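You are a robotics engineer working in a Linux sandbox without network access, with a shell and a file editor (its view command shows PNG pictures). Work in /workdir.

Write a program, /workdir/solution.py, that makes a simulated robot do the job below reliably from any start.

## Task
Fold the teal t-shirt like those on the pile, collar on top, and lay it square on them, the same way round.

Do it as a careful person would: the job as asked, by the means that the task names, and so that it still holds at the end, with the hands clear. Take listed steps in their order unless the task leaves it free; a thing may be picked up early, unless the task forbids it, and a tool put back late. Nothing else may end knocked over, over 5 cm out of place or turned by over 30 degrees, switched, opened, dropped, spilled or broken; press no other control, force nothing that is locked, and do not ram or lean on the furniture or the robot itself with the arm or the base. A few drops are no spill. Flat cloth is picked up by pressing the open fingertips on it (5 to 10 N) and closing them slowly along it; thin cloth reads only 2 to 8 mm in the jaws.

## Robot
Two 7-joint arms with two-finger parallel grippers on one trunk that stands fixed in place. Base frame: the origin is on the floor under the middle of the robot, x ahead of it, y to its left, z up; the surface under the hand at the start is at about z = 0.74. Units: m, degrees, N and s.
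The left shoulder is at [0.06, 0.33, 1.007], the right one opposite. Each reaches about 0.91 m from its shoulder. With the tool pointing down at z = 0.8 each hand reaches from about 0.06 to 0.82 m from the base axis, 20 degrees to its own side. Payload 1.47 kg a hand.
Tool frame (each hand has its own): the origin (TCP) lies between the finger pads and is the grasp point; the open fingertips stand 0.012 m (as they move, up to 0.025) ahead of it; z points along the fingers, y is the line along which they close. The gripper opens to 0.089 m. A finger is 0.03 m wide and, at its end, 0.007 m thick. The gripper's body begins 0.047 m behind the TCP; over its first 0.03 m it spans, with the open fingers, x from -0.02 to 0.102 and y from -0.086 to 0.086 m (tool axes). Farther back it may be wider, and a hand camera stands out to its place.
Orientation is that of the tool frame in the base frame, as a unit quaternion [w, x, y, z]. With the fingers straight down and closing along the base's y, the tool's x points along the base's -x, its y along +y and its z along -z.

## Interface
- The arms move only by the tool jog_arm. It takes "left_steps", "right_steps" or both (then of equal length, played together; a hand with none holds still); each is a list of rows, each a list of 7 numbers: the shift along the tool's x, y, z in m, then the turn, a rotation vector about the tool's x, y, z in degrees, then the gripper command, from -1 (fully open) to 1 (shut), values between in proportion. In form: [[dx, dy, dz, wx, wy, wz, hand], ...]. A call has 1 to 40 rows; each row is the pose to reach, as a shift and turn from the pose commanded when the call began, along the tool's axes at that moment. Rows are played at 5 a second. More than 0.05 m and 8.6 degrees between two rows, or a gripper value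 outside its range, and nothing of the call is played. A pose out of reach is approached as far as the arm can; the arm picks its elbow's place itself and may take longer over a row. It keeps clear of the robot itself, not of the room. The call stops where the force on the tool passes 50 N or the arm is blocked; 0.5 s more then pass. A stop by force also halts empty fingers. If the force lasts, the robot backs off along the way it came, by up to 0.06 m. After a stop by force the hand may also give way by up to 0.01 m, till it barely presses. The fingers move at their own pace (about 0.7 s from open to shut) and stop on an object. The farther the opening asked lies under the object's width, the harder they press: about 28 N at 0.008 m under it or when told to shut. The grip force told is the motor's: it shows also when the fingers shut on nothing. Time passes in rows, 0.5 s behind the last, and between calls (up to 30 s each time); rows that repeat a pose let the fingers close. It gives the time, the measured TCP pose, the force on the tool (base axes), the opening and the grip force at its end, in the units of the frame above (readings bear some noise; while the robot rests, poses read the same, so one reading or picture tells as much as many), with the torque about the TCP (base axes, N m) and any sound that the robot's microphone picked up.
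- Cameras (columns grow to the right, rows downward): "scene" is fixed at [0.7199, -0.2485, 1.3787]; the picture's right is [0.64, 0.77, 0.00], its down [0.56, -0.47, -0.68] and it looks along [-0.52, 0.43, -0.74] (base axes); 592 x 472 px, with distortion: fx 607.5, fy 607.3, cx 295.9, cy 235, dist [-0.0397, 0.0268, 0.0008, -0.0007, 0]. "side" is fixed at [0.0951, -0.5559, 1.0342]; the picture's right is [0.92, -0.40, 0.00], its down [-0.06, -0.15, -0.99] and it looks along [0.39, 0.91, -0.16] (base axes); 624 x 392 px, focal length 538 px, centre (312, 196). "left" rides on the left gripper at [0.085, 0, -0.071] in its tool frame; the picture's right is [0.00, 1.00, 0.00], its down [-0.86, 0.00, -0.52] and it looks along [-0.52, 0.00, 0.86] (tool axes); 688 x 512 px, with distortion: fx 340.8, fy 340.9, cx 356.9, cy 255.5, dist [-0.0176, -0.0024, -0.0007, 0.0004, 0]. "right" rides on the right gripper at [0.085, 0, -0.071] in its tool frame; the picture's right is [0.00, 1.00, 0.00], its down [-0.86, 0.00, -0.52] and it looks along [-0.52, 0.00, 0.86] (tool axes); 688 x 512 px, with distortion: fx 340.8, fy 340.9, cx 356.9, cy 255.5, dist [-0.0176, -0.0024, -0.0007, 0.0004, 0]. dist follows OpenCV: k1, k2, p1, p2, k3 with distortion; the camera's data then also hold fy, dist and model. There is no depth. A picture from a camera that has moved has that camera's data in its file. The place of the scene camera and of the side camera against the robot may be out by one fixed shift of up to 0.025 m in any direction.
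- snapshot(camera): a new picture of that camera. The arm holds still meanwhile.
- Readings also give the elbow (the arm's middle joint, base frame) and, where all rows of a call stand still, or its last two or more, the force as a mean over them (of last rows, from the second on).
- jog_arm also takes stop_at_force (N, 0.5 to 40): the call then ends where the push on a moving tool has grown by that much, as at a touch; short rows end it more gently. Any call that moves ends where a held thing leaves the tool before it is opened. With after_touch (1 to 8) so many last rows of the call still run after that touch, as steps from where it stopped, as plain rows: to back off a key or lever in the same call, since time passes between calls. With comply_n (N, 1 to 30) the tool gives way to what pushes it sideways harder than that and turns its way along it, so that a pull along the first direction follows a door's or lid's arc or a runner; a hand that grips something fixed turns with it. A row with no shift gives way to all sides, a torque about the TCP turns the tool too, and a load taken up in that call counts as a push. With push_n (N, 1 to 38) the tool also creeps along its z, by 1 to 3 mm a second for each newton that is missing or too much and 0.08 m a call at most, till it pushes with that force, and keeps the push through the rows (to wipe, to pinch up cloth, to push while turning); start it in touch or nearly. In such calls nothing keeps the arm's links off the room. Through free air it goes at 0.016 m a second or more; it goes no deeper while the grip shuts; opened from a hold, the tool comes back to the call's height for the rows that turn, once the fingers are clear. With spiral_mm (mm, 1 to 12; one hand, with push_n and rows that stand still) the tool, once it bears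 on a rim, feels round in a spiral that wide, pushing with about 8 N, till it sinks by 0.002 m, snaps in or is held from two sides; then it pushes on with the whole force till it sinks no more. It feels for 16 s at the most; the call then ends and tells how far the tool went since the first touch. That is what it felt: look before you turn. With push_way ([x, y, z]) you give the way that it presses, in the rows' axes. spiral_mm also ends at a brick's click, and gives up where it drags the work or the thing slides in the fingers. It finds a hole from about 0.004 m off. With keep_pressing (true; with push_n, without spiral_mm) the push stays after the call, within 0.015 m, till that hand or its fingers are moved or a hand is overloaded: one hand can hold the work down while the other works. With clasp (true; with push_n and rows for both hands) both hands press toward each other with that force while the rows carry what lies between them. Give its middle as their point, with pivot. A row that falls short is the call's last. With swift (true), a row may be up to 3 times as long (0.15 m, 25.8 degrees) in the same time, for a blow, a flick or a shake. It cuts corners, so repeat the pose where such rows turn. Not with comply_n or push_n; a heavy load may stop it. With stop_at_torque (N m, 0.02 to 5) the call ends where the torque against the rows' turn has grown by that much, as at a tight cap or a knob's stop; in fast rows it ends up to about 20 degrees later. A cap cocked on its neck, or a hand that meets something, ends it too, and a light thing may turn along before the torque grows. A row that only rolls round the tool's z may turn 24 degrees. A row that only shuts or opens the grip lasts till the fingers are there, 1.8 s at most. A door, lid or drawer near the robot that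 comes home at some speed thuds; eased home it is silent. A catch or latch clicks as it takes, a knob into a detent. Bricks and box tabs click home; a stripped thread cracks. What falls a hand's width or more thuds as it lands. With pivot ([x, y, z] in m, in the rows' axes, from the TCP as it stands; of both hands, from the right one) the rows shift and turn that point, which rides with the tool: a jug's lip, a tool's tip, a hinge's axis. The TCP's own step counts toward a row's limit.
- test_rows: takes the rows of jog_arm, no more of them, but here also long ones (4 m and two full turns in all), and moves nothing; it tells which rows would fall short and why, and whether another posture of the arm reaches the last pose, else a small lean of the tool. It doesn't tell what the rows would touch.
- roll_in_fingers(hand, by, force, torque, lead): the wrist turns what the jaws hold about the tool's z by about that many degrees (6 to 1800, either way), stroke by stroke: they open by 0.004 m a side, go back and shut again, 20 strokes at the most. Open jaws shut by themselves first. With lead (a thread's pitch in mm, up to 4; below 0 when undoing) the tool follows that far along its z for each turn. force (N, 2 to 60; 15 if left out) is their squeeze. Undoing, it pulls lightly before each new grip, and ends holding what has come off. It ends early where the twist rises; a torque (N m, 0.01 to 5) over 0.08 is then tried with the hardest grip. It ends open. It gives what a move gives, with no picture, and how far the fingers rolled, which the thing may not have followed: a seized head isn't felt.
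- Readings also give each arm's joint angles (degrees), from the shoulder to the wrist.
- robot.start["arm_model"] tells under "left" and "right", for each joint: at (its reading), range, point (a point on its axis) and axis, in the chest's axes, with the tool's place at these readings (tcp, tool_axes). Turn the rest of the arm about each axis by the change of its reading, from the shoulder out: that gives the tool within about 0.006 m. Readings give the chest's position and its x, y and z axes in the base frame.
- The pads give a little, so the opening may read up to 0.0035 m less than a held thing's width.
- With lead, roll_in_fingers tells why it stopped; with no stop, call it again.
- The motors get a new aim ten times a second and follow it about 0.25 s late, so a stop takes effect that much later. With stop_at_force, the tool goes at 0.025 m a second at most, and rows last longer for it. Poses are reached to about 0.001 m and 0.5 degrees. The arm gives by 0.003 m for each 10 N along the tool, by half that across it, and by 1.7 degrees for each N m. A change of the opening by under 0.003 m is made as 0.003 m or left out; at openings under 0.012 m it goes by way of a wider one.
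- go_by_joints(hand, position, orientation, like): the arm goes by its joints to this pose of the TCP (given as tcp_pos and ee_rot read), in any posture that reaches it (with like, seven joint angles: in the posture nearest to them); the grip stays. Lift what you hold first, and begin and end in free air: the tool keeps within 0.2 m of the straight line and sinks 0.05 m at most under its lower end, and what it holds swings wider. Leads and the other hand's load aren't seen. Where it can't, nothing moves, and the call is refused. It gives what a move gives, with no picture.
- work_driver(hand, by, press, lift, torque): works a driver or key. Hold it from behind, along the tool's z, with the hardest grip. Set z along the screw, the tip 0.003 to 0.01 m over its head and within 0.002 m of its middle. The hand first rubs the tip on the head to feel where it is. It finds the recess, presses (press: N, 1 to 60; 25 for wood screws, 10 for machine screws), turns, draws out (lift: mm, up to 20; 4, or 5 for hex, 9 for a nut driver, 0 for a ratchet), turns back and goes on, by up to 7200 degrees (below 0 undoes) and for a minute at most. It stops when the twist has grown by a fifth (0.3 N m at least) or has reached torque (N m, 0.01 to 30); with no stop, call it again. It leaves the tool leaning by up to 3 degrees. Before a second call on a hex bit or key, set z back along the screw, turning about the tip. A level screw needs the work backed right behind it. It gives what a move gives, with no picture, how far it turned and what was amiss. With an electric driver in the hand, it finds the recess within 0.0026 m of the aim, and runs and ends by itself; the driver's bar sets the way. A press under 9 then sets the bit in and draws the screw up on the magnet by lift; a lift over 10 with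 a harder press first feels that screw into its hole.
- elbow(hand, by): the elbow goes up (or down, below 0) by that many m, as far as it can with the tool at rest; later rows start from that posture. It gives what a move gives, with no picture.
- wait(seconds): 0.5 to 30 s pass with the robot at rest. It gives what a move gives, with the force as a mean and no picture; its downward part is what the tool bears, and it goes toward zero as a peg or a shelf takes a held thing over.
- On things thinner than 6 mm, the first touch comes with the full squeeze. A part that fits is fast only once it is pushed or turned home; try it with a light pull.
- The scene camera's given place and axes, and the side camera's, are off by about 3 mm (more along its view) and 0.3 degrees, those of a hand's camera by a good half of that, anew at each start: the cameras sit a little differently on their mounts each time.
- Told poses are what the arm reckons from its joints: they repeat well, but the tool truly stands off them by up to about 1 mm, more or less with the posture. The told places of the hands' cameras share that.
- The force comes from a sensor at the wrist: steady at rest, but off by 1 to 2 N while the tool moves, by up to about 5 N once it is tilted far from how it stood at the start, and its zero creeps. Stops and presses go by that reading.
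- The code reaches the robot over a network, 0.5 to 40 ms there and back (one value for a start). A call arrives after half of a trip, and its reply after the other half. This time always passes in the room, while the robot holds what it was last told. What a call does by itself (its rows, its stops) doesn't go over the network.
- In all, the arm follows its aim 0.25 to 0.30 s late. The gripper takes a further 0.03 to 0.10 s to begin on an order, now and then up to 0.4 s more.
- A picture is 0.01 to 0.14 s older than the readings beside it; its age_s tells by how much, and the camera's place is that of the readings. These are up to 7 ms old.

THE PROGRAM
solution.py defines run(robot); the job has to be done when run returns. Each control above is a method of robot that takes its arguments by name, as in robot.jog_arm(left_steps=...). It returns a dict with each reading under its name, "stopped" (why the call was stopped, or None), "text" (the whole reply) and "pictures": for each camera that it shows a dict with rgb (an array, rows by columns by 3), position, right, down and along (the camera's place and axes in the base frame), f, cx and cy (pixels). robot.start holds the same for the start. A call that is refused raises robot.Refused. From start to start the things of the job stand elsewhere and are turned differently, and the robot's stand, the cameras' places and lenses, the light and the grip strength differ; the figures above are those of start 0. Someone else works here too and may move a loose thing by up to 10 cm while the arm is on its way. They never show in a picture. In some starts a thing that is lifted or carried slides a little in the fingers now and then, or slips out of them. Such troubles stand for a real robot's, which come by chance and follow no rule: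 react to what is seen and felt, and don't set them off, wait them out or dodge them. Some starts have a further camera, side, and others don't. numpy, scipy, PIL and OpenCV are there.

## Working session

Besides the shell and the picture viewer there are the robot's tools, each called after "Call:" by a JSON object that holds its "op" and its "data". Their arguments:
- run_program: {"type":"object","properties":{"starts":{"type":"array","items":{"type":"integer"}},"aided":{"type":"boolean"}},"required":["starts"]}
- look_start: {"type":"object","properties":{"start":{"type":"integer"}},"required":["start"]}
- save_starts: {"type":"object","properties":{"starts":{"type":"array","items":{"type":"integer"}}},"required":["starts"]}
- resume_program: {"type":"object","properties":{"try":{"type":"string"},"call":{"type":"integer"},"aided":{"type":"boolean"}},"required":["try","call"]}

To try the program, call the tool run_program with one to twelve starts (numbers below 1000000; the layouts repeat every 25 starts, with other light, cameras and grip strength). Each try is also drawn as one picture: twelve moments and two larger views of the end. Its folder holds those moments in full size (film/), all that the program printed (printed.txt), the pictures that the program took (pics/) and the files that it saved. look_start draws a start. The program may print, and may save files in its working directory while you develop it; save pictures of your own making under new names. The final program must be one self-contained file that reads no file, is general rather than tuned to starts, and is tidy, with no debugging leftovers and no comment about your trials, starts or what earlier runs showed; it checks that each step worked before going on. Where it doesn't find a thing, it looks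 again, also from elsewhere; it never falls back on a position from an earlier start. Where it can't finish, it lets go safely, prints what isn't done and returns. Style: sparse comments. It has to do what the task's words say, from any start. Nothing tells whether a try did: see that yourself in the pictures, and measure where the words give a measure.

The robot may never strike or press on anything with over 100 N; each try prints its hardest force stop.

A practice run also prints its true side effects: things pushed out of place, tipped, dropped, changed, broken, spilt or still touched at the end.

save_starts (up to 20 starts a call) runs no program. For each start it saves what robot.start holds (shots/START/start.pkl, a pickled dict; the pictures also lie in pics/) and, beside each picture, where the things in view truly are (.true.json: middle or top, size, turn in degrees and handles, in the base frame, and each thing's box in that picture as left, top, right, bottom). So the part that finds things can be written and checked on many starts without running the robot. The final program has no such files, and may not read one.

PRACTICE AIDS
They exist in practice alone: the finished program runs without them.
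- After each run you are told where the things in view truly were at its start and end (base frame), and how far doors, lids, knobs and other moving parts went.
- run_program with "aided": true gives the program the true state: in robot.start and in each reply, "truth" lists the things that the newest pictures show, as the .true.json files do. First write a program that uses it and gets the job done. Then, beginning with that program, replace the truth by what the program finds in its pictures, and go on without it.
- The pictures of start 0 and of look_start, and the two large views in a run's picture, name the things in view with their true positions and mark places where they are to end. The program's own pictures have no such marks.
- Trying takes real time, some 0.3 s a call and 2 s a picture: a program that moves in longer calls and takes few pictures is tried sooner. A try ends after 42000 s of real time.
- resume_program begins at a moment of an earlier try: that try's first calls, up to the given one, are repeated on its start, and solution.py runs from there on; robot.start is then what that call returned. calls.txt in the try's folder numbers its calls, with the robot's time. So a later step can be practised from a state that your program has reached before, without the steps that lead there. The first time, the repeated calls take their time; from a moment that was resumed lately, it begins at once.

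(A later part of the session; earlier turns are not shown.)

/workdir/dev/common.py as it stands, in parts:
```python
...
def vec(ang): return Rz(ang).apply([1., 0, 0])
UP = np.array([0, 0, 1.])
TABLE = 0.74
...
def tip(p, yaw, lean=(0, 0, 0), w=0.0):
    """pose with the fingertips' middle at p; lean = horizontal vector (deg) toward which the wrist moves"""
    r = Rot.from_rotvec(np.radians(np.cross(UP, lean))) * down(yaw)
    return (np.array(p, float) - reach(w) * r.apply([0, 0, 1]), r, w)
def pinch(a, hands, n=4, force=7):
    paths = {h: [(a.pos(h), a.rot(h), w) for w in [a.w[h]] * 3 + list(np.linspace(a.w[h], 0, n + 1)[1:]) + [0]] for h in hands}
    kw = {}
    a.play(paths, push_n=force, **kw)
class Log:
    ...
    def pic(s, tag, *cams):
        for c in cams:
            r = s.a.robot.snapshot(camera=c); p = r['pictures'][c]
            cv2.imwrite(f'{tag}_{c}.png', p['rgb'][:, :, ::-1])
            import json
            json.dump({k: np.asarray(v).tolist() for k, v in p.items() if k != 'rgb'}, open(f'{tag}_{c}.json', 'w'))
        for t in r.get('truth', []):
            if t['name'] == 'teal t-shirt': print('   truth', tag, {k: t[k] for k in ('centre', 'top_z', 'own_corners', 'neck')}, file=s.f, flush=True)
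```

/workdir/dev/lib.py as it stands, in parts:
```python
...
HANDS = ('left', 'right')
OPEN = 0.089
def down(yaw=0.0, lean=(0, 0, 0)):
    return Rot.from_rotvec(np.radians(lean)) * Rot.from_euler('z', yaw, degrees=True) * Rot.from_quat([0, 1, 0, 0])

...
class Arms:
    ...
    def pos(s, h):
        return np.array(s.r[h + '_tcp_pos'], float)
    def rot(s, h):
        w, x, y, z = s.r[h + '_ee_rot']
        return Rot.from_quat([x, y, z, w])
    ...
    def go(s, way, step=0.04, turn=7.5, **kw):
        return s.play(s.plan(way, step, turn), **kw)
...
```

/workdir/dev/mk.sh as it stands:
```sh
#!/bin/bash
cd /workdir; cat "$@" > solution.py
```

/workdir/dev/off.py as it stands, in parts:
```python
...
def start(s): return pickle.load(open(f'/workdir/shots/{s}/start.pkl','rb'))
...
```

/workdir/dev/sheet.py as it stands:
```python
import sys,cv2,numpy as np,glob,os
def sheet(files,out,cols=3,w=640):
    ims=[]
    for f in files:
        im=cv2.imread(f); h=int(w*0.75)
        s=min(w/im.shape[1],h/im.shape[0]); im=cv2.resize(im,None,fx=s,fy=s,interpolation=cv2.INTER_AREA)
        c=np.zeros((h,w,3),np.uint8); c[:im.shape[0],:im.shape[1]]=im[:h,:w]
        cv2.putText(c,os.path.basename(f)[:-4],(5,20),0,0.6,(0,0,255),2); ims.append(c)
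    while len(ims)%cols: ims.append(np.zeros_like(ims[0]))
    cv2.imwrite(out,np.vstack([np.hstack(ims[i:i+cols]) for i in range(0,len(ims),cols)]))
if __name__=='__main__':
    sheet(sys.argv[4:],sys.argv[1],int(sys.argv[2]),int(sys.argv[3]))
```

```bash
cd /workdir; python3 - <<'E'
import re
s=open('dev/common.py').read()
s=s.replace("{k: t[k] for k in ('centre', 'top_z', 'own_corners', 'neck')}","{k: t.get(k) for k in ('centre', 'top_z', 'corners', 'neck')}")
open('dev/common.py','w').write(s)
E
cat > dev/e5.py <<'E'

IDS = {(0.502,0.006):0,(0.495,-0.017):1,(0.443,0.012):2,(0.462,-0.003):3,(0.431,0.027):4,(0.498,0.025):7,(0.49,0.007):8,(0.486,0.007):10,(0.491,-0.002):15,(0.494,0.012):16,(0.501,-0.014):17,(0.468,-0.003):20}
VAR = {0: dict(G='a'), 1: dict(G='c', D=0.035), 2: dict(G='a', HT=-25), 3: dict(G='c', D=0.045, VV=0.088),
       4: dict(G='b', D=0.02, W=0.06), 7: dict(G='b', D=0.032, W=0.085), 8: dict(G='b', D=0.035, W=0.05), 10: dict(G='a', HT=35),
       15: dict(G='a', VV=0.088), 16: dict(G='p', D=0.022, W=0.08), 17: dict(G='b', D=0.012, W=0.05, VV=0.088), 20: dict(G='a', VV=0.088, W3=0.085)}
X, Y = np.array([1., 0, 0]), np.array([0, 1., 0])
def run(robot):
    a = Arms(robot); log = Log(a)
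    T = [t for t in robot.start['truth'] if t['name'] == 'teal t-shirt'][0]
    PL = max([t for t in robot.start['truth'] if 'folded' in t['name']], key=lambda t: t['centre'][2])
    V = VAR[IDS[tuple(T['centre'][:2])]]
    c = np.array(T['own_corners']); hem = (c[0] + c[1]) / 2; u = np.array(T['neck']) - hem; u[2] = 0; u /= np.linalg.norm(u)
    v = np.array([-u[1], u[0], 0])
    P = lambda uu, vv, z: np.array([*(hem + uu * u + vv * v)[:2], z])
    W = 0.05
    VV = V.get('VV', 0.095)
    pl, pr = P(0.02, -VV, 0.747), P(0.40, -VV, 0.747)
    yaw = np.degrees(np.arctan2(*(pr - pl)[1::-1]))
    a.go({'left': [((0.35, 0.15, 1.0), down(90), W), ((0.30, 0.05, 0.90), down(180 + yaw)), tip(pl + 0.05 * UP, 180 + yaw, w=W)],
          'right': [((0.55, -0.2, 1.0), down(0), W), tip(pr + 0.1 * UP, yaw, w=W), tip(pr + 0.05 * UP, yaw, w=W)]}, step=0.045, turn=8.4)
    a.go({'left': [tip(pl, 180 + yaw, w=W)], 'right': [tip(pr, yaw, w=W)]}, step=0.02)
    pinch(a, HANDS)
    log('pinched')
    half = 0.19
    def line(cx, cy, z, ang, tilt=0, w=0):
        d = vec(ang); c = np.array([cx, cy, TABLE + z]); n = vec(ang + 90)
        return {'left': tip(c - half * d, 180 + ang, tilt * n, w), 'right': tip(c + half * d, ang, tilt * n, w)}
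    def run_line(L, **k):
        L = [line(*l) for l in L]
        a.go({h: [l[h] for l in L] for h in HANDS}, **k)
    c = (pl + pr) / 2
    A = -90
    run_line([(c[0], c[1] + 0.01, 0.09, yaw), (c[0] - 0.02, c[1] + 0.04, 0.2, yaw), (0.45, -0.03, 0.29, -15), (0.45, -0.02, 0.35, -30), (0.47, -0.01, 0.36, -45), (0.50, 0, 0.36, -60), (0.55, 0, 0.36, -75, -10), (0.62, 0, 0.36, A, -20), (0.71, 0, 0.35, A, -30)], step=0.035)
    x1 = 0.39
    run_line([(0.71, 0, 0.335, A, -30), (0.56, 0, 0.16, A, -25), (x1 + 0.02, 0, 0.02, A, -15), (x1, 0, 0.008, A, -15)], step=0.025)
    log('down')
    x2 = x1 - 0.02 + 2 * VV - 0.003
    run_line([(x1, 0, 0.01, A, -15, 0.025), (x1 - 0.035, 0, 0.025, A, -10, 0.025), (x1 - 0.02, 0, 0.07, A, 0, W), (x2, 0, 0.06, A, 0, W)], step=0.04)
    run_line([(x2, 0, 0.009, A, 0, W)], step=0.02)
    pinch(a, HANDS)
    log('pinched2')
    H, B = 0.15, 0.135
    e = x2 + 0.015
    run_line([(x2 - 0.01, 0, 0.035, A), (x2 - 0.045, 0, 0.09, A), (x2 - 0.09, 0, H - 0.012, A), (x2 - B, 0, H, A), (x2 - B, 0, H, A), (x2 - B, 0, H, A),
              (x2 - B + 0.015, 0, H - 0.018, A), (x2 - 0.04, 0, 0.06, A, 10), (e - 0.015, 0, 0.018, A, 15), (e, 0, 0.008, A, 15)], step=0.02)
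    log('down2')
    W3 = V.get('W3', 0.06)
    run_line([(e, 0, 0.01, A, 15, 0.025), (e + 0.035, 0, 0.025, A, 10, 0.025), (e + 0.02, 0, 0.1, A, 0, W3)], step=0.04)
    xm, ym = e + 0.02 - VV + 0.002, 0.21 - 0.213
    L = 20; s = 0.052
    def pair(y, z, w, tilt=0, ang=0, x=xm):
        d, n = vec(ang), vec(ang + 90); c = np.array([x, y, TABLE + z])
        return {'left': tip(c + s * d, 180 + ang, L * d + tilt * n, w), 'right': tip(c - s * d, ang, -L * d + tilt * n, w)}
    def run_pair(Ls, **k):
        Ls = [pair(*l) for l in Ls]
        a.go({h: [l[h] for l in Ls] for h in HANDS}, **k)
    a.go({'left': [tip((xm + s, 0.12, 0.88), 150, 10 * X, W3)], 'right': [tip((xm - s, -0.12, 0.88), -30, -10 * X, W3)]}, step=0.045, turn=8.4)
    run_pair([(ym, 0.08, W3)], step=0.04, turn=8.4)
    run_pair([(ym, 0.018, W3)], step=0.02)
    pinch(a, HANDS)
    log('pinched3')
    AN = 15; n = vec(AN + 90); d = vec(AN)
    c0 = np.array([xm + 0.01, ym - 0.03, 0])
    def along(t, z, w=0, tilt=10): 
        p = c0 + t * n
        return (p[1], z, w, tilt, AN, p[0])
    run_pair([(ym, 0.12, 0, 5, 5), along(0.01, 0.225), along(0, 0.225), along(0, 0.20)], step=0.025)
    log('hang2')
    run_pair([along(0.18, 0.03, tilt=15), along(0.20, 0.012, tilt=15)], step=0.02)
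    log('down3')
    log.pic('d', 'side')
    g = c0 + 0.20 * n + (TABLE + 0.012) * UP
    G = V['G']
    if G == 'a':
        a.go({'right': [tip(g - s * d, AN, -L * d + 15 * n, 0.025), tip(g - s * d + 0.035 * n + 0.015 * UP, AN, -L * d + 10 * n, 0.025), tip(g - 0.1 * d + 0.02 * n + 0.1 * UP, AN, w=0.025), ((0.33, -0.15, 0.95), down(0))]}, step=0.04)
        a.go({'left': [tip(g + s * d, 180 + AN, L * d + 15 * n, 0.025), tip(g + s * d, 180 + AN, L * d + 15 * n, 0.025), tip(g - 0.004 * UP, 180 + AN, 15 * n, 0.025)]}, step=0.015, turn=5)
        log.pic('e', 'side', 'left')
        a.go({'left': [(None, None, 0.0)] * 3})
        Y0 = 180; deep = W3 / 2 - 0.003
    else:
        run_pair([along(0.20, 0.014, 0.025, 15), along(0.235, 0.028, 0.025, 10), along(0.22, 0.1, 0.025, 0)], step=0.04)
        edge = g + (W3 / 2 - 0.003) * n; edge[2] = TABLE
        a.go({'left': [(edge + 0.2 * UP + 0.05 * d, down(120)), (edge + 0.2 * UP - 0.06 * n - 0.03 * d, down(AN), OPEN)], 'right': [((0.35, 0.0, 0.92), down(0)), ((0.33, -0.2, 0.95), down(0))]}, step=0.045, turn=8.4)
        log.pic('e', 'side', 'left')
        Y0 = 0; deep = V['D']
        if G == 'b':
            p = edge - V['D'] * n
            a.go({'left': [tip(p + 0.06 * UP, AN, w=V['W']), tip(p + 0.022 * UP, AN, w=V['W'])]}, step=0.03)
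            pinch(a, ['left'])
        elif G == 'p':
            p = edge - V['D'] * n
            a.go({'left': [tip(p + 0.06 * UP, AN + 90, w=V['W']), tip(p + 0.022 * UP, AN + 90, w=V['W'])]}, step=0.03, turn=8.4)
            pinch(a, ['left']); Y0 = 90
        else:
            TL = 35; w = 0.06
            off = -(w / 2 + 0.003) * np.cos(np.radians(TL)) * n + (w / 2 + 0.007) * np.sin(np.radians(TL)) * UP
            a.go({'left': [tip(edge + off + 0.015 * n + 0.05 * UP, AN, TL * n, w), tip(edge + off + 0.015 * n + 0.008 * UP, AN, TL * n, w)]}, step=0.03)
            a.go({'left': [tip(edge + off + 0.015 * n - 0.01 * UP, AN, TL * n, w)]}, step=0.005, stop_at_force=3)
            log('touch')
            p0 = a.pos('left'); r0 = a.rot('left')
            a.go({'left': [(p0 - 0.03 * n, r0, w)]}, step=0.01)
            log.pic('e2', 'side')
            p1 = a.pos('left')
            a.go({'left': [tip(edge - (V['D'] - 0.015) * n + 0.004 * UP, AN, TL * n, 0), (None,), (None,)]}, step=0.006)
    log('regrip')
    log.pic('f', 'side')
    p = a.pos('left'); p[2] = TABLE
    HT = V.get('HT', 0)
    a.go({'left': [tip(p - 0.04 * n + 0.10 * UP, Y0 + AN, HT * n), tip(p - 0.12 * n + 0.20 * UP, Y0 + AN, HT * n), tip(p - 0.12 * n + 0.29 * UP, Y0 + AN, HT * n)]}, step=0.02)
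    log.pic('g', 'side')
    log('hang')
    py = PL['yaw'] + 90; pu = vec(py); pv = vec(py + 90); pc = np.array([*PL['centre'][:2], 0.782])
    def at(uu, z, tilt, w=0):
        return tip(pc + uu * pu + z * UP, Y0 + 90 + py, -tilt * pu, w)
    a.go({'left': [tip((xm + 0.05, 0.22, 1.03), Y0 + 50, HT * vec(140)), at(0.125, 0.25, max(HT, 10))]}, step=0.03)
    log('over')
    log.pic('h', 'side')
    a.go({'left': [at(0.125, 0.20, 20), at(0.10, 0.18, 20), at(0.0, 0.105, 15)]}, step=0.02)
    log.pic('i', 'side')
    end = -0.115 + deep
    a.go({'left': [at(end + 0.02, 0.025, 10), at(end, 0.012, 10)]}, step=0.02)
    log('laid')
    log.pic('j', 'side')
    if G == 'p':
        a.go({'left': [at(end, 0.012, 10, 0.03), at(end, 0.010, 10, 0.06), at(end, 0.010, 10, 0.085), at(end, 0.08, 0, 0.085), at(-0.05, 0.2, 0, OPEN)]}, step=0.025)
    else:
        a.go({'left': [at(end, 0.014, 10, 0.035), at(end - 0.05, 0.025, 5, 0.035), at(end - 0.04, 0.08, 0, 0.05), at(-0.05, 0.2, 0, OPEN)]}, step=0.025)
    r = down(Y0 + 90 + py)
    a.go({'left': [(pc + 0.2 * UP + r.apply([0.03, 0, 0]), r)]}, step=0.045)
    log.pic('k', 'side', 'left')
    log('end')
E
dev/mk.sh dev/lib.py dev/common.py dev/e5.py; python3 -c "import ast;ast.parse(open('/workdir/solution.py').read())"
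```

```text
(no output)
```

Call:
{"op": "run_program", "data": {"starts": [0,1,2,3,4,7,8,10,15,16,17,20], "aided": true}}

```text
start 0: the program ran to its end; ended at 95 s after 35 calls; force stops 0; side effects: none; picture: runs/007_start0/film.png
truly, at the start (base frame, m): teal t-shirt middle [0.502, 0.006, 0.742], its own corners (two of the hem, then the upper outer ends) [[0.274, 0.177, 0.742], [0.267, -0.156, 0.742], [0.611, -0.249, 0.743], [0.622, 0.255, 0.743]], the middle of its top edge [0.705, 0.001, 0.742], 100% lying open; folded teal t-shirt middle [0.401, 0.39, 0.771], turned -115.0 degrees; folded teal t-shirt middle [0.4, 0.399, 0.75], turned -117.0 degrees; steriliser tin middle [0.413, -0.405, 0.765], turned -90.0 degrees
truly, at the end (base frame, m): teal t-shirt middle [0.41, 0.363, 0.798], its own corners (two of the hem, then the upper outer ends) [[0.498, 0.397, 0.793], [0.468, 0.299, 0.783], [0.499, 0.316, 0.776], [0.435, 0.333, 0.817]], the middle of its top edge [0.495, 0.338, 0.792], 25% lying open; folded teal t-shirt middle [0.401, 0.39, 0.771], turned -115.0 degrees; folded teal t-shirt middle [0.4, 0.399, 0.75], turned -117.0 degrees; steriliser tin middle [0.413, -0.405, 0.765], turned -90.0 degrees

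start 1: the program ran to its end; ended at 99 s after 39 calls; force stops 0; side effects: none; picture: runs/007_start1/film.png
truly, at the start (base frame, m): teal t-shirt middle [0.495, -0.017, 0.742], its own corners (two of the hem, then the upper outer ends) [[0.257, 0.141, 0.742], [0.27, -0.192, 0.742], [0.619, -0.265, 0.742], [0.599, 0.239, 0.743]], the middle of its top edge [0.698, -0.009, 0.742], 100% lying open; steriliser tin middle [0.413, -0.405, 0.765], turned -90.0 degrees; folded teal t-shirt middle [0.483, 0.467, 0.771], turned -79.0 degrees; folded teal t-shirt middle [0.482, 0.477, 0.75], turned -81.0 degrees
truly, at the end (base frame, m): teal t-shirt middle [0.434, 0.461, 0.793], its own corners (two of the hem, then the upper outer ends) [[0.482, 0.552, 0.783], [0.549, 0.496, 0.785], [0.591, 0.377, 0.781], [0.482, 0.487, 0.809]], the middle of its top edge [0.507, 0.505, 0.803], 29% lying open; folded teal t-shirt middle [0.48, 0.467, 0.771], turned -79.0 degrees; folded teal t-shirt middle [0.48, 0.476, 0.75], turned -82.0 degrees; steriliser tin middle [0.413, -0.405, 0.765], turned -90.0 degrees
78.2 stopped in row 4 (left hand): the force on the tool changed by as much as was asked; the commanded pose now lies on the row's line, as far along as the tool got

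start 2: the program ran to its end; ended at 91 s after 35 calls; force stops 0; side effects: none; picture: runs/007_start2/film.png
truly, at the start (base frame, m): teal t-shirt middle [0.443, 0.012, 0.742], its own corners (two of the hem, then the upper outer ends) [[0.207, 0.171, 0.742], [0.217, -0.162, 0.742], [0.565, -0.237, 0.743], [0.55, 0.268, 0.743]], the middle of its top edge [0.646, 0.018, 0.742], 100% lying open; steriliser tin middle [0.413, -0.405, 0.765], turned -90.0 degrees; folded teal t-shirt middle [0.475, 0.408, 0.771], turned -73.0 degrees; folded teal t-shirt middle [0.473, 0.415, 0.75], turned -75.0 degrees
truly, at the end (base frame, m): teal t-shirt middle [0.504, 0.402, 0.799], its own corners (two of the hem, then the upper outer ends) [[0.556, 0.465, 0.789], [0.542, 0.332, 0.788], [0.627, 0.432, 0.741], [0.536, 0.405, 0.821]], the middle of its top edge [0.582, 0.425, 0.808], 24% lying open; folded teal t-shirt middle [0.475, 0.408, 0.771], turned -73.0 degrees; folded teal t-shirt middle [0.473, 0.415, 0.75], turned -75.0 degrees; steriliser tin middle [0.413, -0.405, 0.765], turned -90.0 degrees

start 3: the program ran to its end; ended at 100 s after 39 calls; force stops 0; side effects: none; picture: runs/007_start3/film.png
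truly, at the start (base frame, m): teal t-shirt middle [0.462, -0.003, 0.742], its own corners (two of the hem, then the upper outer ends) [[0.225, 0.155, 0.742], [0.237, -0.178, 0.742], [0.586, -0.251, 0.743], [0.565, 0.252, 0.743]], the middle of its top edge [0.665, 0.005, 0.742], 100% lying open; steriliser tin middle [0.413, -0.405, 0.765], turned -90.0 degrees; folded teal t-shirt middle [0.417, 0.463, 0.771], turned -108.0 degrees; folded teal t-shirt middle [0.415, 0.468, 0.75], turned -111.0 degrees
truly, at the end (base frame, m): teal t-shirt middle [0.406, 0.461, 0.795], its own corners (two of the hem, then the upper outer ends) [[0.498, 0.452, 0.785], [0.482, 0.411, 0.787], [0.461, 0.489, 0.792], [0.448, 0.404, 0.806]], the middle of its top edge [0.494, 0.418, 0.783], 26% lying open; folded teal t-shirt middle [0.417, 0.463, 0.771], turned -108.0 degrees; folded teal t-shirt middle [0.415, 0.468, 0.75], turned -111.0 degrees; steriliser tin middle [0.413, -0.405, 0.765], turned -90.0 degrees
79.5 stopped in row 4 (left hand): the force on the tool changed by as much as was asked; the commanded pose now lies on the row's line, as far along as the tool got

start 4: the program ran to its end; ended at 100 s after 36 calls; force stops 0; side effects: none; picture: runs/007_start4/film.png
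truly, at the start (base frame, m): teal t-shirt middle [0.431, 0.027, 0.742], its own corners (two of the hem, then the upper outer ends) [[0.199, 0.193, 0.742], [0.2, -0.14, 0.742], [0.547, -0.225, 0.743], [0.545, 0.279, 0.743]], the middle of its top edge [0.634, 0.027, 0.742], 100% lying open; steriliser tin middle [0.413, -0.405, 0.765], turned -90.0 degrees; folded teal t-shirt middle [0.538, 0.421, 0.771], turned -85.0 degrees; folded teal t-shirt middle [0.539, 0.427, 0.75], turned -88.0 degrees
truly, at the end (base frame, m): teal t-shirt middle [0.508, 0.406, 0.798], its own corners (two of the hem, then the upper outer ends) [[0.614, 0.433, 0.798], [0.598, 0.378, 0.791], [0.568, 0.397, 0.801], [0.558, 0.386, 0.801]], the middle of its top edge [0.607, 0.407, 0.823], 25% lying open; folded teal t-shirt middle [0.538, 0.421, 0.771], turned -85.0 degrees; folded teal t-shirt middle [0.539, 0.427, 0.75], turned -88.0 degrees; steriliser tin middle [0.413, -0.405, 0.765], turned -90.0 degrees

start 7: the program ran to its end; ended at 102 s after 36 calls; force stops 0; side effects: none; picture: runs/007_start7/film.png
truly, at the start (base frame, m): teal t-shirt middle [0.498, 0.025, 0.742], its own corners (two of the hem, then the upper outer ends) [[0.28, 0.209, 0.742], [0.254, -0.123, 0.742], [0.593, -0.235, 0.743], [0.632, 0.268, 0.743]], the middle of its top edge [0.7, 0.01, 0.742], 100% lying open; steriliser tin middle [0.413, -0.405, 0.765], turned -90.0 degrees; folded teal t-shirt middle [0.53, 0.422, 0.771], turned -104.0 degrees; folded teal t-shirt middle [0.528, 0.424, 0.75], turned -106.0 degrees
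truly, at the end (base frame, m): teal t-shirt middle [0.475, 0.431, 0.796], its own corners (two of the hem, then the upper outer ends) [[0.583, 0.452, 0.789], [0.542, 0.363, 0.79], [0.524, 0.425, 0.792], [0.527, 0.407, 0.8]], the middle of its top edge [0.573, 0.407, 0.783], 26% lying open; folded teal t-shirt middle [0.53, 0.422, 0.771], turned -104.0 degrees; folded teal t-shirt middle [0.528, 0.424, 0.75], turned -106.0 degrees; steriliser tin middle [0.413, -0.405, 0.765], turned -90.0 degrees

start 8: the program ran to its end; ended at 91 s after 36 calls; force stops 0; side effects: none; picture: runs/007_start8/film.png
truly, at the start (base frame, m): teal t-shirt middle [0.49, 0.007, 0.742], its own corners (two of the hem, then the upper outer ends) [[0.29, 0.21, 0.742], [0.234, -0.119, 0.742], [0.56, -0.261, 0.743], [0.645, 0.236, 0.743]], the middle of its top edge [0.69, -0.027, 0.742], 100% lying open; folded teal t-shirt middle [0.449, 0.454, 0.771], turned -86.0 degrees; steriliser tin middle [0.413, -0.405, 0.765], turned -90.0 degrees; folded teal t-shirt middle [0.449, 0.46, 0.75], turned -88.0 degrees
truly, at the end (base frame, m): teal t-shirt middle [0.443, 0.451, 0.803], its own corners (two of the hem, then the upper outer ends) [[0.532, 0.468, 0.802], [0.553, 0.426, 0.787], [0.472, 0.428, 0.813], [0.467, 0.444, 0.826]], the middle of its top edge [0.521, 0.462, 0.831], 25% lying open; folded teal t-shirt middle [0.449, 0.454, 0.771], turned -86.0 degrees; folded teal t-shirt middle [0.449, 0.46, 0.75], turned -88.0 degrees; steriliser tin middle [0.413, -0.405, 0.765], turned -90.0 degrees

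start 10: the program ran to its end; ended at 97 s after 36 calls; force stops 0; side effects: none; picture: runs/007_start10/film.png
truly, at the start (base frame, m): teal t-shirt middle [0.486, 0.007, 0.742], its own corners (two of the hem, then the upper outer ends) [[0.231, 0.135, 0.742], [0.284, -0.194, 0.742], [0.639, -0.224, 0.743], [0.559, 0.274, 0.743]], the middle of its top edge [0.686, 0.039, 0.742], 100% lying open; steriliser tin middle [0.413, -0.405, 0.765], turned -90.0 degrees; folded teal t-shirt middle [0.492, 0.434, 0.771], turned -113.0 degrees; folded teal t-shirt middle [0.491, 0.443, 0.75], turned -116.0 degrees
truly, at the end (base frame, m): teal t-shirt middle [0.503, 0.412, 0.797], its own corners (two of the hem, then the upper outer ends) [[0.588, 0.436, 0.791], [0.549, 0.394, 0.783], [0.587, 0.362, 0.741], [0.531, 0.372, 0.811]], the middle of its top edge [0.588, 0.38, 0.801], 24% lying open; folded teal t-shirt middle [0.492, 0.434, 0.771], turned -114.0 degrees; folded teal t-shirt middle [0.49, 0.443, 0.75], turned -116.0 degrees; steriliser tin middle [0.413, -0.405, 0.765], turned -90.0 degrees
18.2 left hand out of reach, approached as far as the arm can: row 3 (row 3: the arm would meet the other arm; short by 0.004 m and 0.0 degrees)

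start 15: the program ran to its end; ended at 89 s after 36 calls; force stops 0; side effects: none; picture: runs/007_start15/film.png
truly, at the start (base frame, m): teal t-shirt middle [0.491, -0.002, 0.742], its own corners (two of the hem, then the upper outer ends) [[0.247, 0.145, 0.742], [0.274, -0.186, 0.742], [0.626, -0.244, 0.742], [0.585, 0.259, 0.743]], the middle of its top edge [0.693, 0.015, 0.742], 100% lying open; folded teal t-shirt middle [0.511, 0.43, 0.771], turned -87.0 degrees; folded teal t-shirt middle [0.51, 0.434, 0.75], turned -89.0 degrees; steriliser tin middle [0.413, -0.405, 0.765], turned -90.0 degrees
truly, at the end (base frame, m): teal t-shirt middle [0.525, 0.395, 0.796], its own corners (two of the hem, then the upper outer ends) [[0.594, 0.422, 0.801], [0.577, 0.342, 0.783], [0.639, 0.36, 0.744], [0.55, 0.397, 0.808]], the middle of its top edge [0.607, 0.417, 0.809], 25% lying open; folded teal t-shirt middle [0.511, 0.43, 0.771], turned -87.0 degrees; folded teal t-shirt middle [0.51, 0.434, 0.75], turned -89.0 degrees; steriliser tin middle [0.413, -0.405, 0.765], turned -90.0 degrees
14.0 left hand out of reach, approached as far as the arm can: row 4 (row 4: the arm would meet the other arm; short by 0.021 m and 0.0 degrees)

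start 16: the program ran to its end; ended at 96 s after 36 calls; force stops 0; side effects: none; picture: runs/007_start16/film.png
truly, at the start (base frame, m): teal t-shirt middle [0.494, 0.012, 0.742], its own corners (two of the hem, then the upper outer ends) [[0.292, 0.213, 0.742], [0.239, -0.115, 0.742], [0.567, -0.256, 0.743], [0.648, 0.242, 0.743]], the middle of its top edge [0.694, -0.021, 0.742], 100% lying open; folded teal t-shirt middle [0.508, 0.411, 0.771], turned -98.0 degrees; folded teal t-shirt middle [0.506, 0.409, 0.75], turned -101.0 degrees; steriliser tin middle [0.413, -0.405, 0.765], turned -90.0 degrees
truly, at the end (base frame, m): teal t-shirt middle [0.476, 0.422, 0.803], its own corners (two of the hem, then the upper outer ends) [[0.582, 0.42, 0.796], [0.554, 0.364, 0.784], [0.493, 0.398, 0.816], [0.497, 0.388, 0.82]], the middle of its top edge [0.562, 0.377, 0.808], 21% lying open; folded teal t-shirt middle [0.498, 0.412, 0.771], turned -99.0 degrees; folded teal t-shirt middle [0.497, 0.411, 0.75], turned -102.0 degrees; steriliser tin middle [0.413, -0.405, 0.765], turned -90.0 degrees

start 17: the program ran to its end; ended at 104 s after 37 calls; force stops 0; side effects: none; picture: runs/007_start17/film.png
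truly, at the start (base frame, m): teal t-shirt middle [0.501, -0.014, 0.742], its own corners (two of the hem, then the upper outer ends) [[0.261, 0.14, 0.742], [0.279, -0.192, 0.742], [0.629, -0.26, 0.743], [0.602, 0.244, 0.743]], the middle of its top edge [0.704, -0.003, 0.742], 100% lying open; steriliser tin middle [0.413, -0.405, 0.765], turned -90.0 degrees; folded teal t-shirt middle [0.472, 0.483, 0.771], turned -99.0 degrees; folded teal t-shirt middle [0.47, 0.482, 0.75], turned -102.0 degrees
truly, at the end (base frame, m): teal t-shirt middle [0.461, 0.491, 0.798], its own corners (two of the hem, then the upper outer ends) [[0.551, 0.489, 0.798], [0.555, 0.442, 0.783], [0.512, 0.532, 0.797], [0.493, 0.448, 0.805]], the middle of its top edge [0.567, 0.486, 0.808], 25% lying open; folded teal t-shirt middle [0.472, 0.483, 0.771], turned -99.0 degrees; folded teal t-shirt middle [0.47, 0.482, 0.75], turned -102.0 degrees; steriliser tin middle [0.413, -0.405, 0.765], turned -90.0 degrees
17.0 left hand out of reach, approached as far as the arm can: row 4 (row 4: the arm would meet the other arm; short by 0.022 m and 0.0 degrees)

start 20: the program ran to its end; ended at 80 s after 35 calls; force stops 0; side effects: none; picture: runs/007_start20/film.png
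truly, at the start (base frame, m): teal t-shirt middle [0.468, -0.003, 0.742], its own corners (two of the hem, then the upper outer ends) [[0.244, 0.173, 0.742], [0.23, -0.16, 0.742], [0.572, -0.26, 0.743], [0.593, 0.244, 0.743]], the middle of its top edge [0.671, -0.012, 0.742], 100% lying open; folded teal t-shirt middle [0.556, 0.397, 0.771], turned -71.0 degrees; folded teal t-shirt middle [0.554, 0.403, 0.75], turned -73.0 degrees; steriliser tin middle [0.413, -0.405, 0.765], turned -90.0 degrees
truly, at the end (base frame, m): teal t-shirt middle [0.573, 0.378, 0.797], its own corners (two of the hem, then the upper outer ends) [[0.622, 0.432, 0.795], [0.612, 0.388, 0.783], [0.701, 0.355, 0.741], [0.62, 0.34, 0.807]], the middle of its top edge [0.645, 0.41, 0.794], 24% lying open; folded teal t-shirt middle [0.554, 0.397, 0.771], turned -71.0 degrees; folded teal t-shirt middle [0.552, 0.402, 0.75], turned -74.0 degrees; steriliser tin middle [0.413, -0.405, 0.765], turned -90.0 degrees
```

```bash
cd /workdir; for s in 0 1 2 3 4 7 8 10 15 16 17 20; do cp runs/007_start$s/k_left.png /tmp/k$s.png; done; python3 dev/sheet.py my/s.png 4 480 $(for s in 0 1 2 3 4 7 8 10 15 16 17 20; do echo /tmp/k$s.png; done)
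```

```text
(no output)
```

View /workdir/my/s.png

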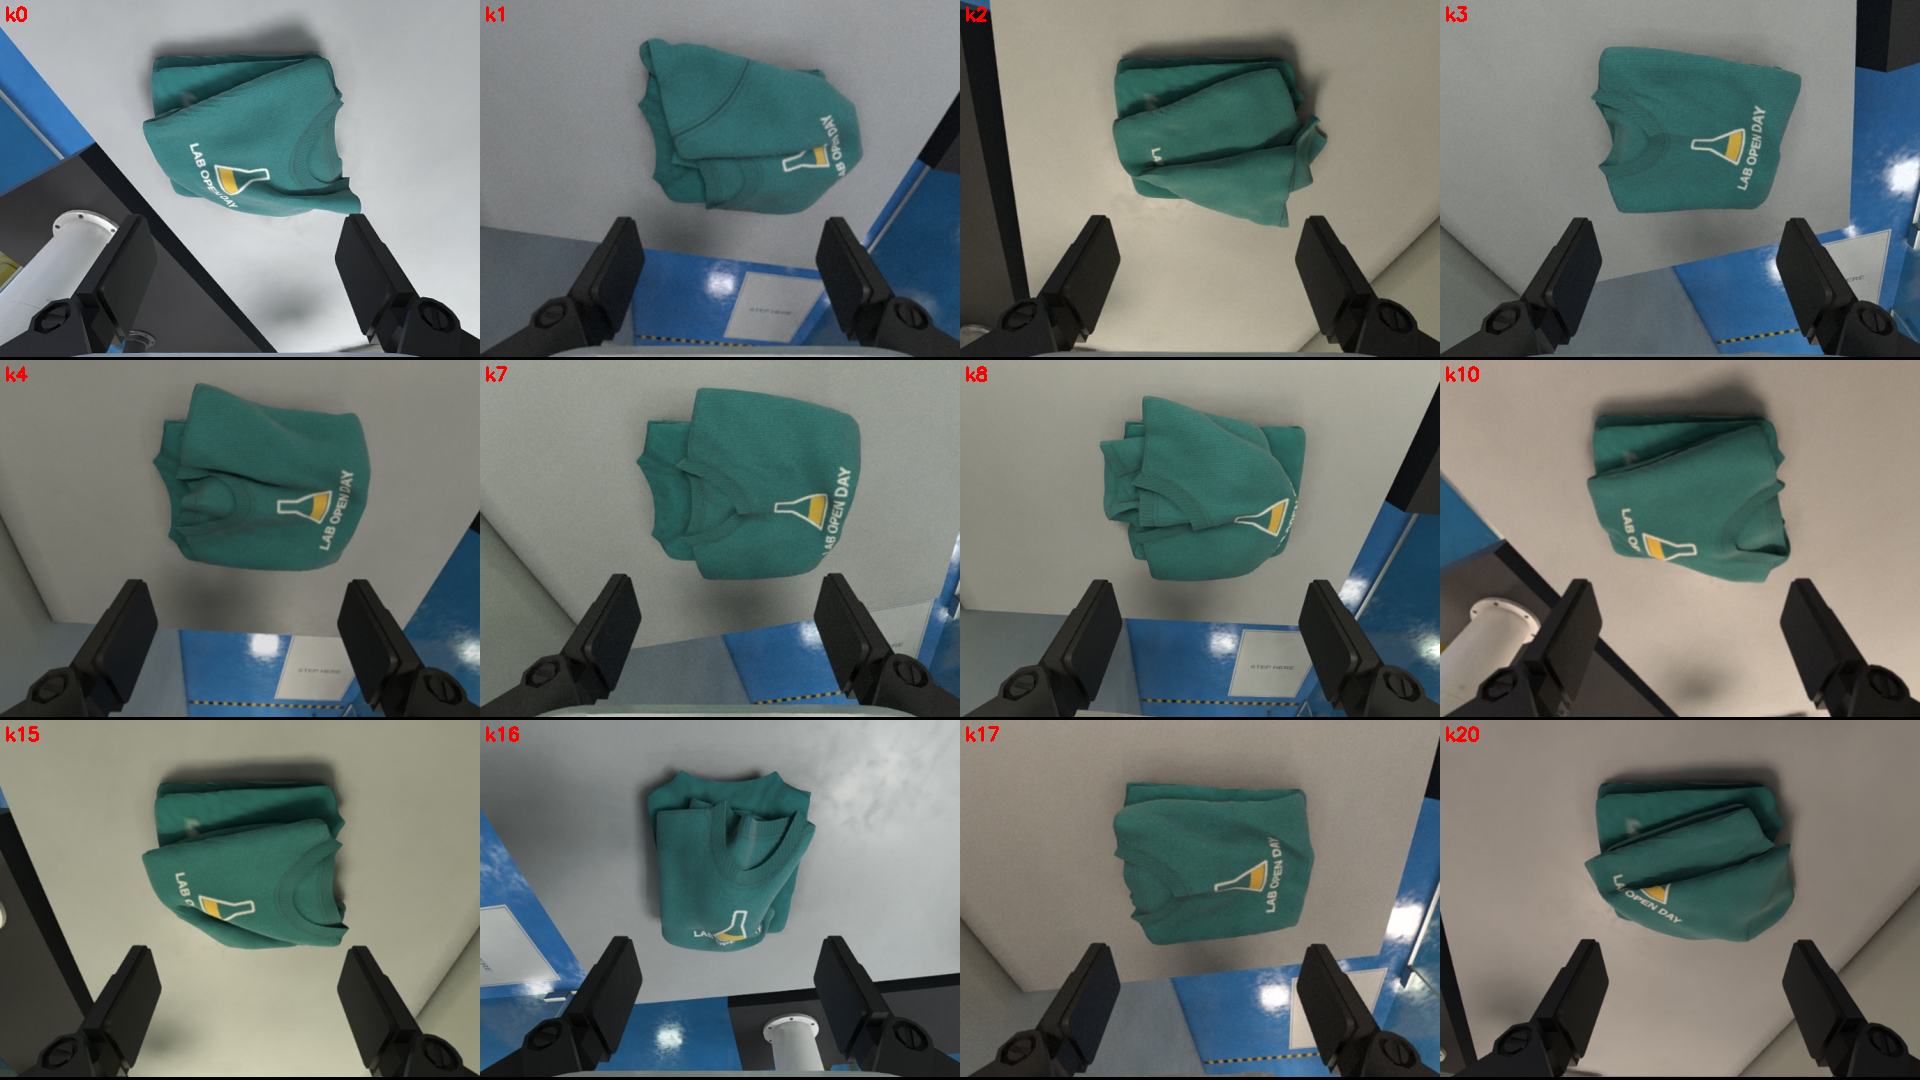

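```bash
cd /workdir; for s in 0 1 2 3 4 7 8 10 15 16 17 20; do cp runs/007_start$s/e_left.png /tmp/k$s.png; done; python3 dev/sheet.py my/s.png 4 480 $(for s in 0 1 2 3 4 7 8 10 15 16 17 20; do echo /tmp/k$s.png; done); python3 dev/sheet.py my/s2.png 4 480 $(for s in 3 17; do for k in d f g h i j; do echo runs/007_start$s/${k}_side.png; done; done); cut -c1-260 runs/007_start3/log.txt | tail -22
```

```text
down t=27.5 [355] | l [0.3849 0.1902 0.7726] F[-0.1 -1.3  1.2] o0.0051 g5 [ 18   0   0 161 -46   6 -27] | r [ 0.3837 -0.1881  0.7726] F[0.6 0.4 1. ] o0.0049 g6 [ 54   0 -36 161 -44   6 -28]
pinched2 t=40.1 [492] | l [0.5446 0.1887 0.7666] F[ 0.3 -0.2  6.7] o0.0041 g27 [ 27  25 -10 121   8  34 -80] | r [ 0.5437 -0.1896  0.7677] F[-0.4 -0.1  5.7] o0.0051 g5 [ 56  32 -40 120  32  39 -96]
down2 t=46.1 [575] | l [0.5635 0.1901 0.7703] F[-0.2  0.   5.9] o0.0043 g28 [ 24  36 -11  99  12  61 -83] | r [ 0.5624 -0.1904  0.7689] F[-0.7  0.5  1.5] o0.0051 g6 [ 47  44 -41  97  33  67 -97]
pinched3 t=60.7 [774] | l [ 0.5484 -0.0037  0.7711] F[1.2 0.9 6.9] o0.0081 g10 [ 41  53 -16  71  23  77  19] | r [ 0.4375 -0.0019  0.7727] F[-0.3  0.1  7.1] o0.0076 g26 [  81   24  -36  135   -4   12 -127]
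hang2 t=64.5 [844] | l [ 0.5585 -0.0131  0.9579] F[-0.3  0.  -0.1] o0.0076 g8 [ 37  36 -16  71  29  86  33] | r [ 0.4408 -0.0447  0.9586] F[ 0.8  0.3 -0.1] o0.0073 g24 [  94   -9  -48  129  -34   50 -129]
down3 t=68.1 [913] | l [0.5083 0.1816 0.7767] F[-0.6 -0.9  3.5] o0.0081 g10 [ 28  28 -20 115  38  58  -2] | r [0.3908 0.151  0.7774] F[ 0.8 -0.9  4. ] o0.0073 g24 [  92   41  -34  104   -6   39 -125]
   truth d {'centre': [0.471, 0.084, 0.754], 'top_z': 0.777, 'corners': [[0.406, -0.04, 0.762], [0.594, 0.012, 0.754], [0.529, 0.188, 0.763], [0.366, 0.141, 0.765]], 'neck': [0.492, -0.024, 0.742]}
   truth e {'centre': [0.465, 0.092, 0.753], 'top_z': 0.775, 'corners': [[0.394, -0.027, 0.761], [0.583, 0.011, 0.755], [0.524, 0.206, 0.756], [0.362, 0.167, 0.759]], 'neck': [0.48, -0.016, 0.742]}
touch t=79.5 [955] | l [0.4439 0.1865 0.7776] F[-1.6 -0.9 -0.6] o0.0605 g0 [ 111  -36 -108  154    4    6 -173] | r [ 0.3308 -0.2008  0.9496] F[0.  0.1 0.1] o0.0251 g0 [  68  -42  -36  149  -25   69 -132]
      ["stopped in row 4 (left hand): the force on the tool changed by as much as was asked; the commanded pose now lies on the row's line, as far along as the tool got"]
   truth e2 {'centre': [0.466, 0.09, 0.754], 'top_z': 0.775, 'corners': [[0.395, -0.028, 0.759], [0.584, 0.01, 0.753], [0.519, 0.205, 0.756], [0.365, 0.168, 0.755]], 'neck': [0.481, -0.017, 0.742]}
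regrip t=82.6 [1000] | l [0.4478 0.171  0.7656] F[-1.1 -2.5  5. ] o0.0076 g17 [ 117  -40 -115  152  -10    2 -161] | r [ 0.3309 -0.2009  0.9496] F[0.  0.2 0.2] o0.0251 g0 [  68  -42  -36  149  -25   69 -132]
   truth f {'centre': [0.463, 0.098, 0.754], 'top_z': 0.787, 'corners': [[0.398, -0.012, 0.772], [0.568, 0.024, 0.775], [0.513, 0.208, 0.754], [0.37, 0.176, 0.751]], 'neck': [0.476, -0.009, 0.742]}
   truth g {'centre': [0.477, 0.048, 0.964], 'top_z': 1.062, 'corners': [[0.416, -0.029, 0.882], [0.566, 0.013, 0.875], [0.541, 0.101, 1.024], [0.399, 0.063, 1.041]], 'neck': [0.465, 0.039, 0.858]}
hang t=86.7 [1076] | l [0.4794 0.0542 1.0519] F[ 0.2 -0.1 -0.4] o0.0065 g14 [ 149  -13 -109   97  -12   80 -122] | r [ 0.331  -0.2008  0.9496] F[0.2 0.1 0.2] o0.0251 g0 [  68  -42  -36  149  -25   69 -132]
over t=90.7 [1145] | l [0.5325 0.4242 1.058 ] F[-0.1 -0.8 -0.4] o0.0065 g12 [ 119    9 -136  112   13   67 -129] | r [ 0.331  -0.2009  0.9496] F[0.1 0.1 0.1] o0.0251 g0 [  67  -42  -36  149  -25   69 -132]
   truth h {'centre': [0.541, 0.417, 0.969], 'top_z': 1.068, 'corners': [[0.575, 0.327, 0.89], [0.619, 0.474, 0.882], [0.514, 0.492, 1.04], [0.477, 0.366, 1.04]], 'neck': [0.544, 0.402, 0.865]}
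   truth i {'centre': [0.443, 0.449, 0.837], 'top_z': 0.922, 'corners': [[0.491, 0.336, 0.789], [0.553, 0.509, 0.779], [0.396, 0.533, 0.898], [0.356, 0.408, 0.901]], 'neck': [0.515, 0.409, 0.783]}
laid t=96.3 [1238] | l [0.3466 0.487  0.8176] F[ 0.1 -1.3  1. ] o0.0065 g13 [ 118   17 -146  161   35   30 -166] | r [ 0.3309 -0.201   0.9496] F[0.4 0.2 0.1] o0.0251 g0 [  67  -42  -36  149  -25   69 -132]
   truth j {'centre': [0.408, 0.461, 0.797], 'top_z': 0.828, 'corners': [[0.46, 0.342, 0.801], [0.529, 0.516, 0.806], [0.345, 0.562, 0.805], [0.295, 0.423, 0.813]], 'neck': [0.493, 0.417, 0.784]}
   truth k {'centre': [0.406, 0.461, 0.795], 'top_z': 0.823, 'corners': [[0.461, 0.34, 0.804], [0.528, 0.52, 0.803], [0.343, 0.569, 0.789], [0.283, 0.422, 0.79]], 'neck': [0.494, 0.418, 0.783]}
end t=100.0 [1261] | l [0.4076 0.4343 0.982 ] F[0.3 0.1 0.2] o0.0888 g0 [ 115   29 -138  135   20   69 -142] | r [ 0.331  -0.2008  0.9496] F[0.1 0.3 0.3] o0.0251 g0 [  67  -42  -36  149  -25   69 -132]
```

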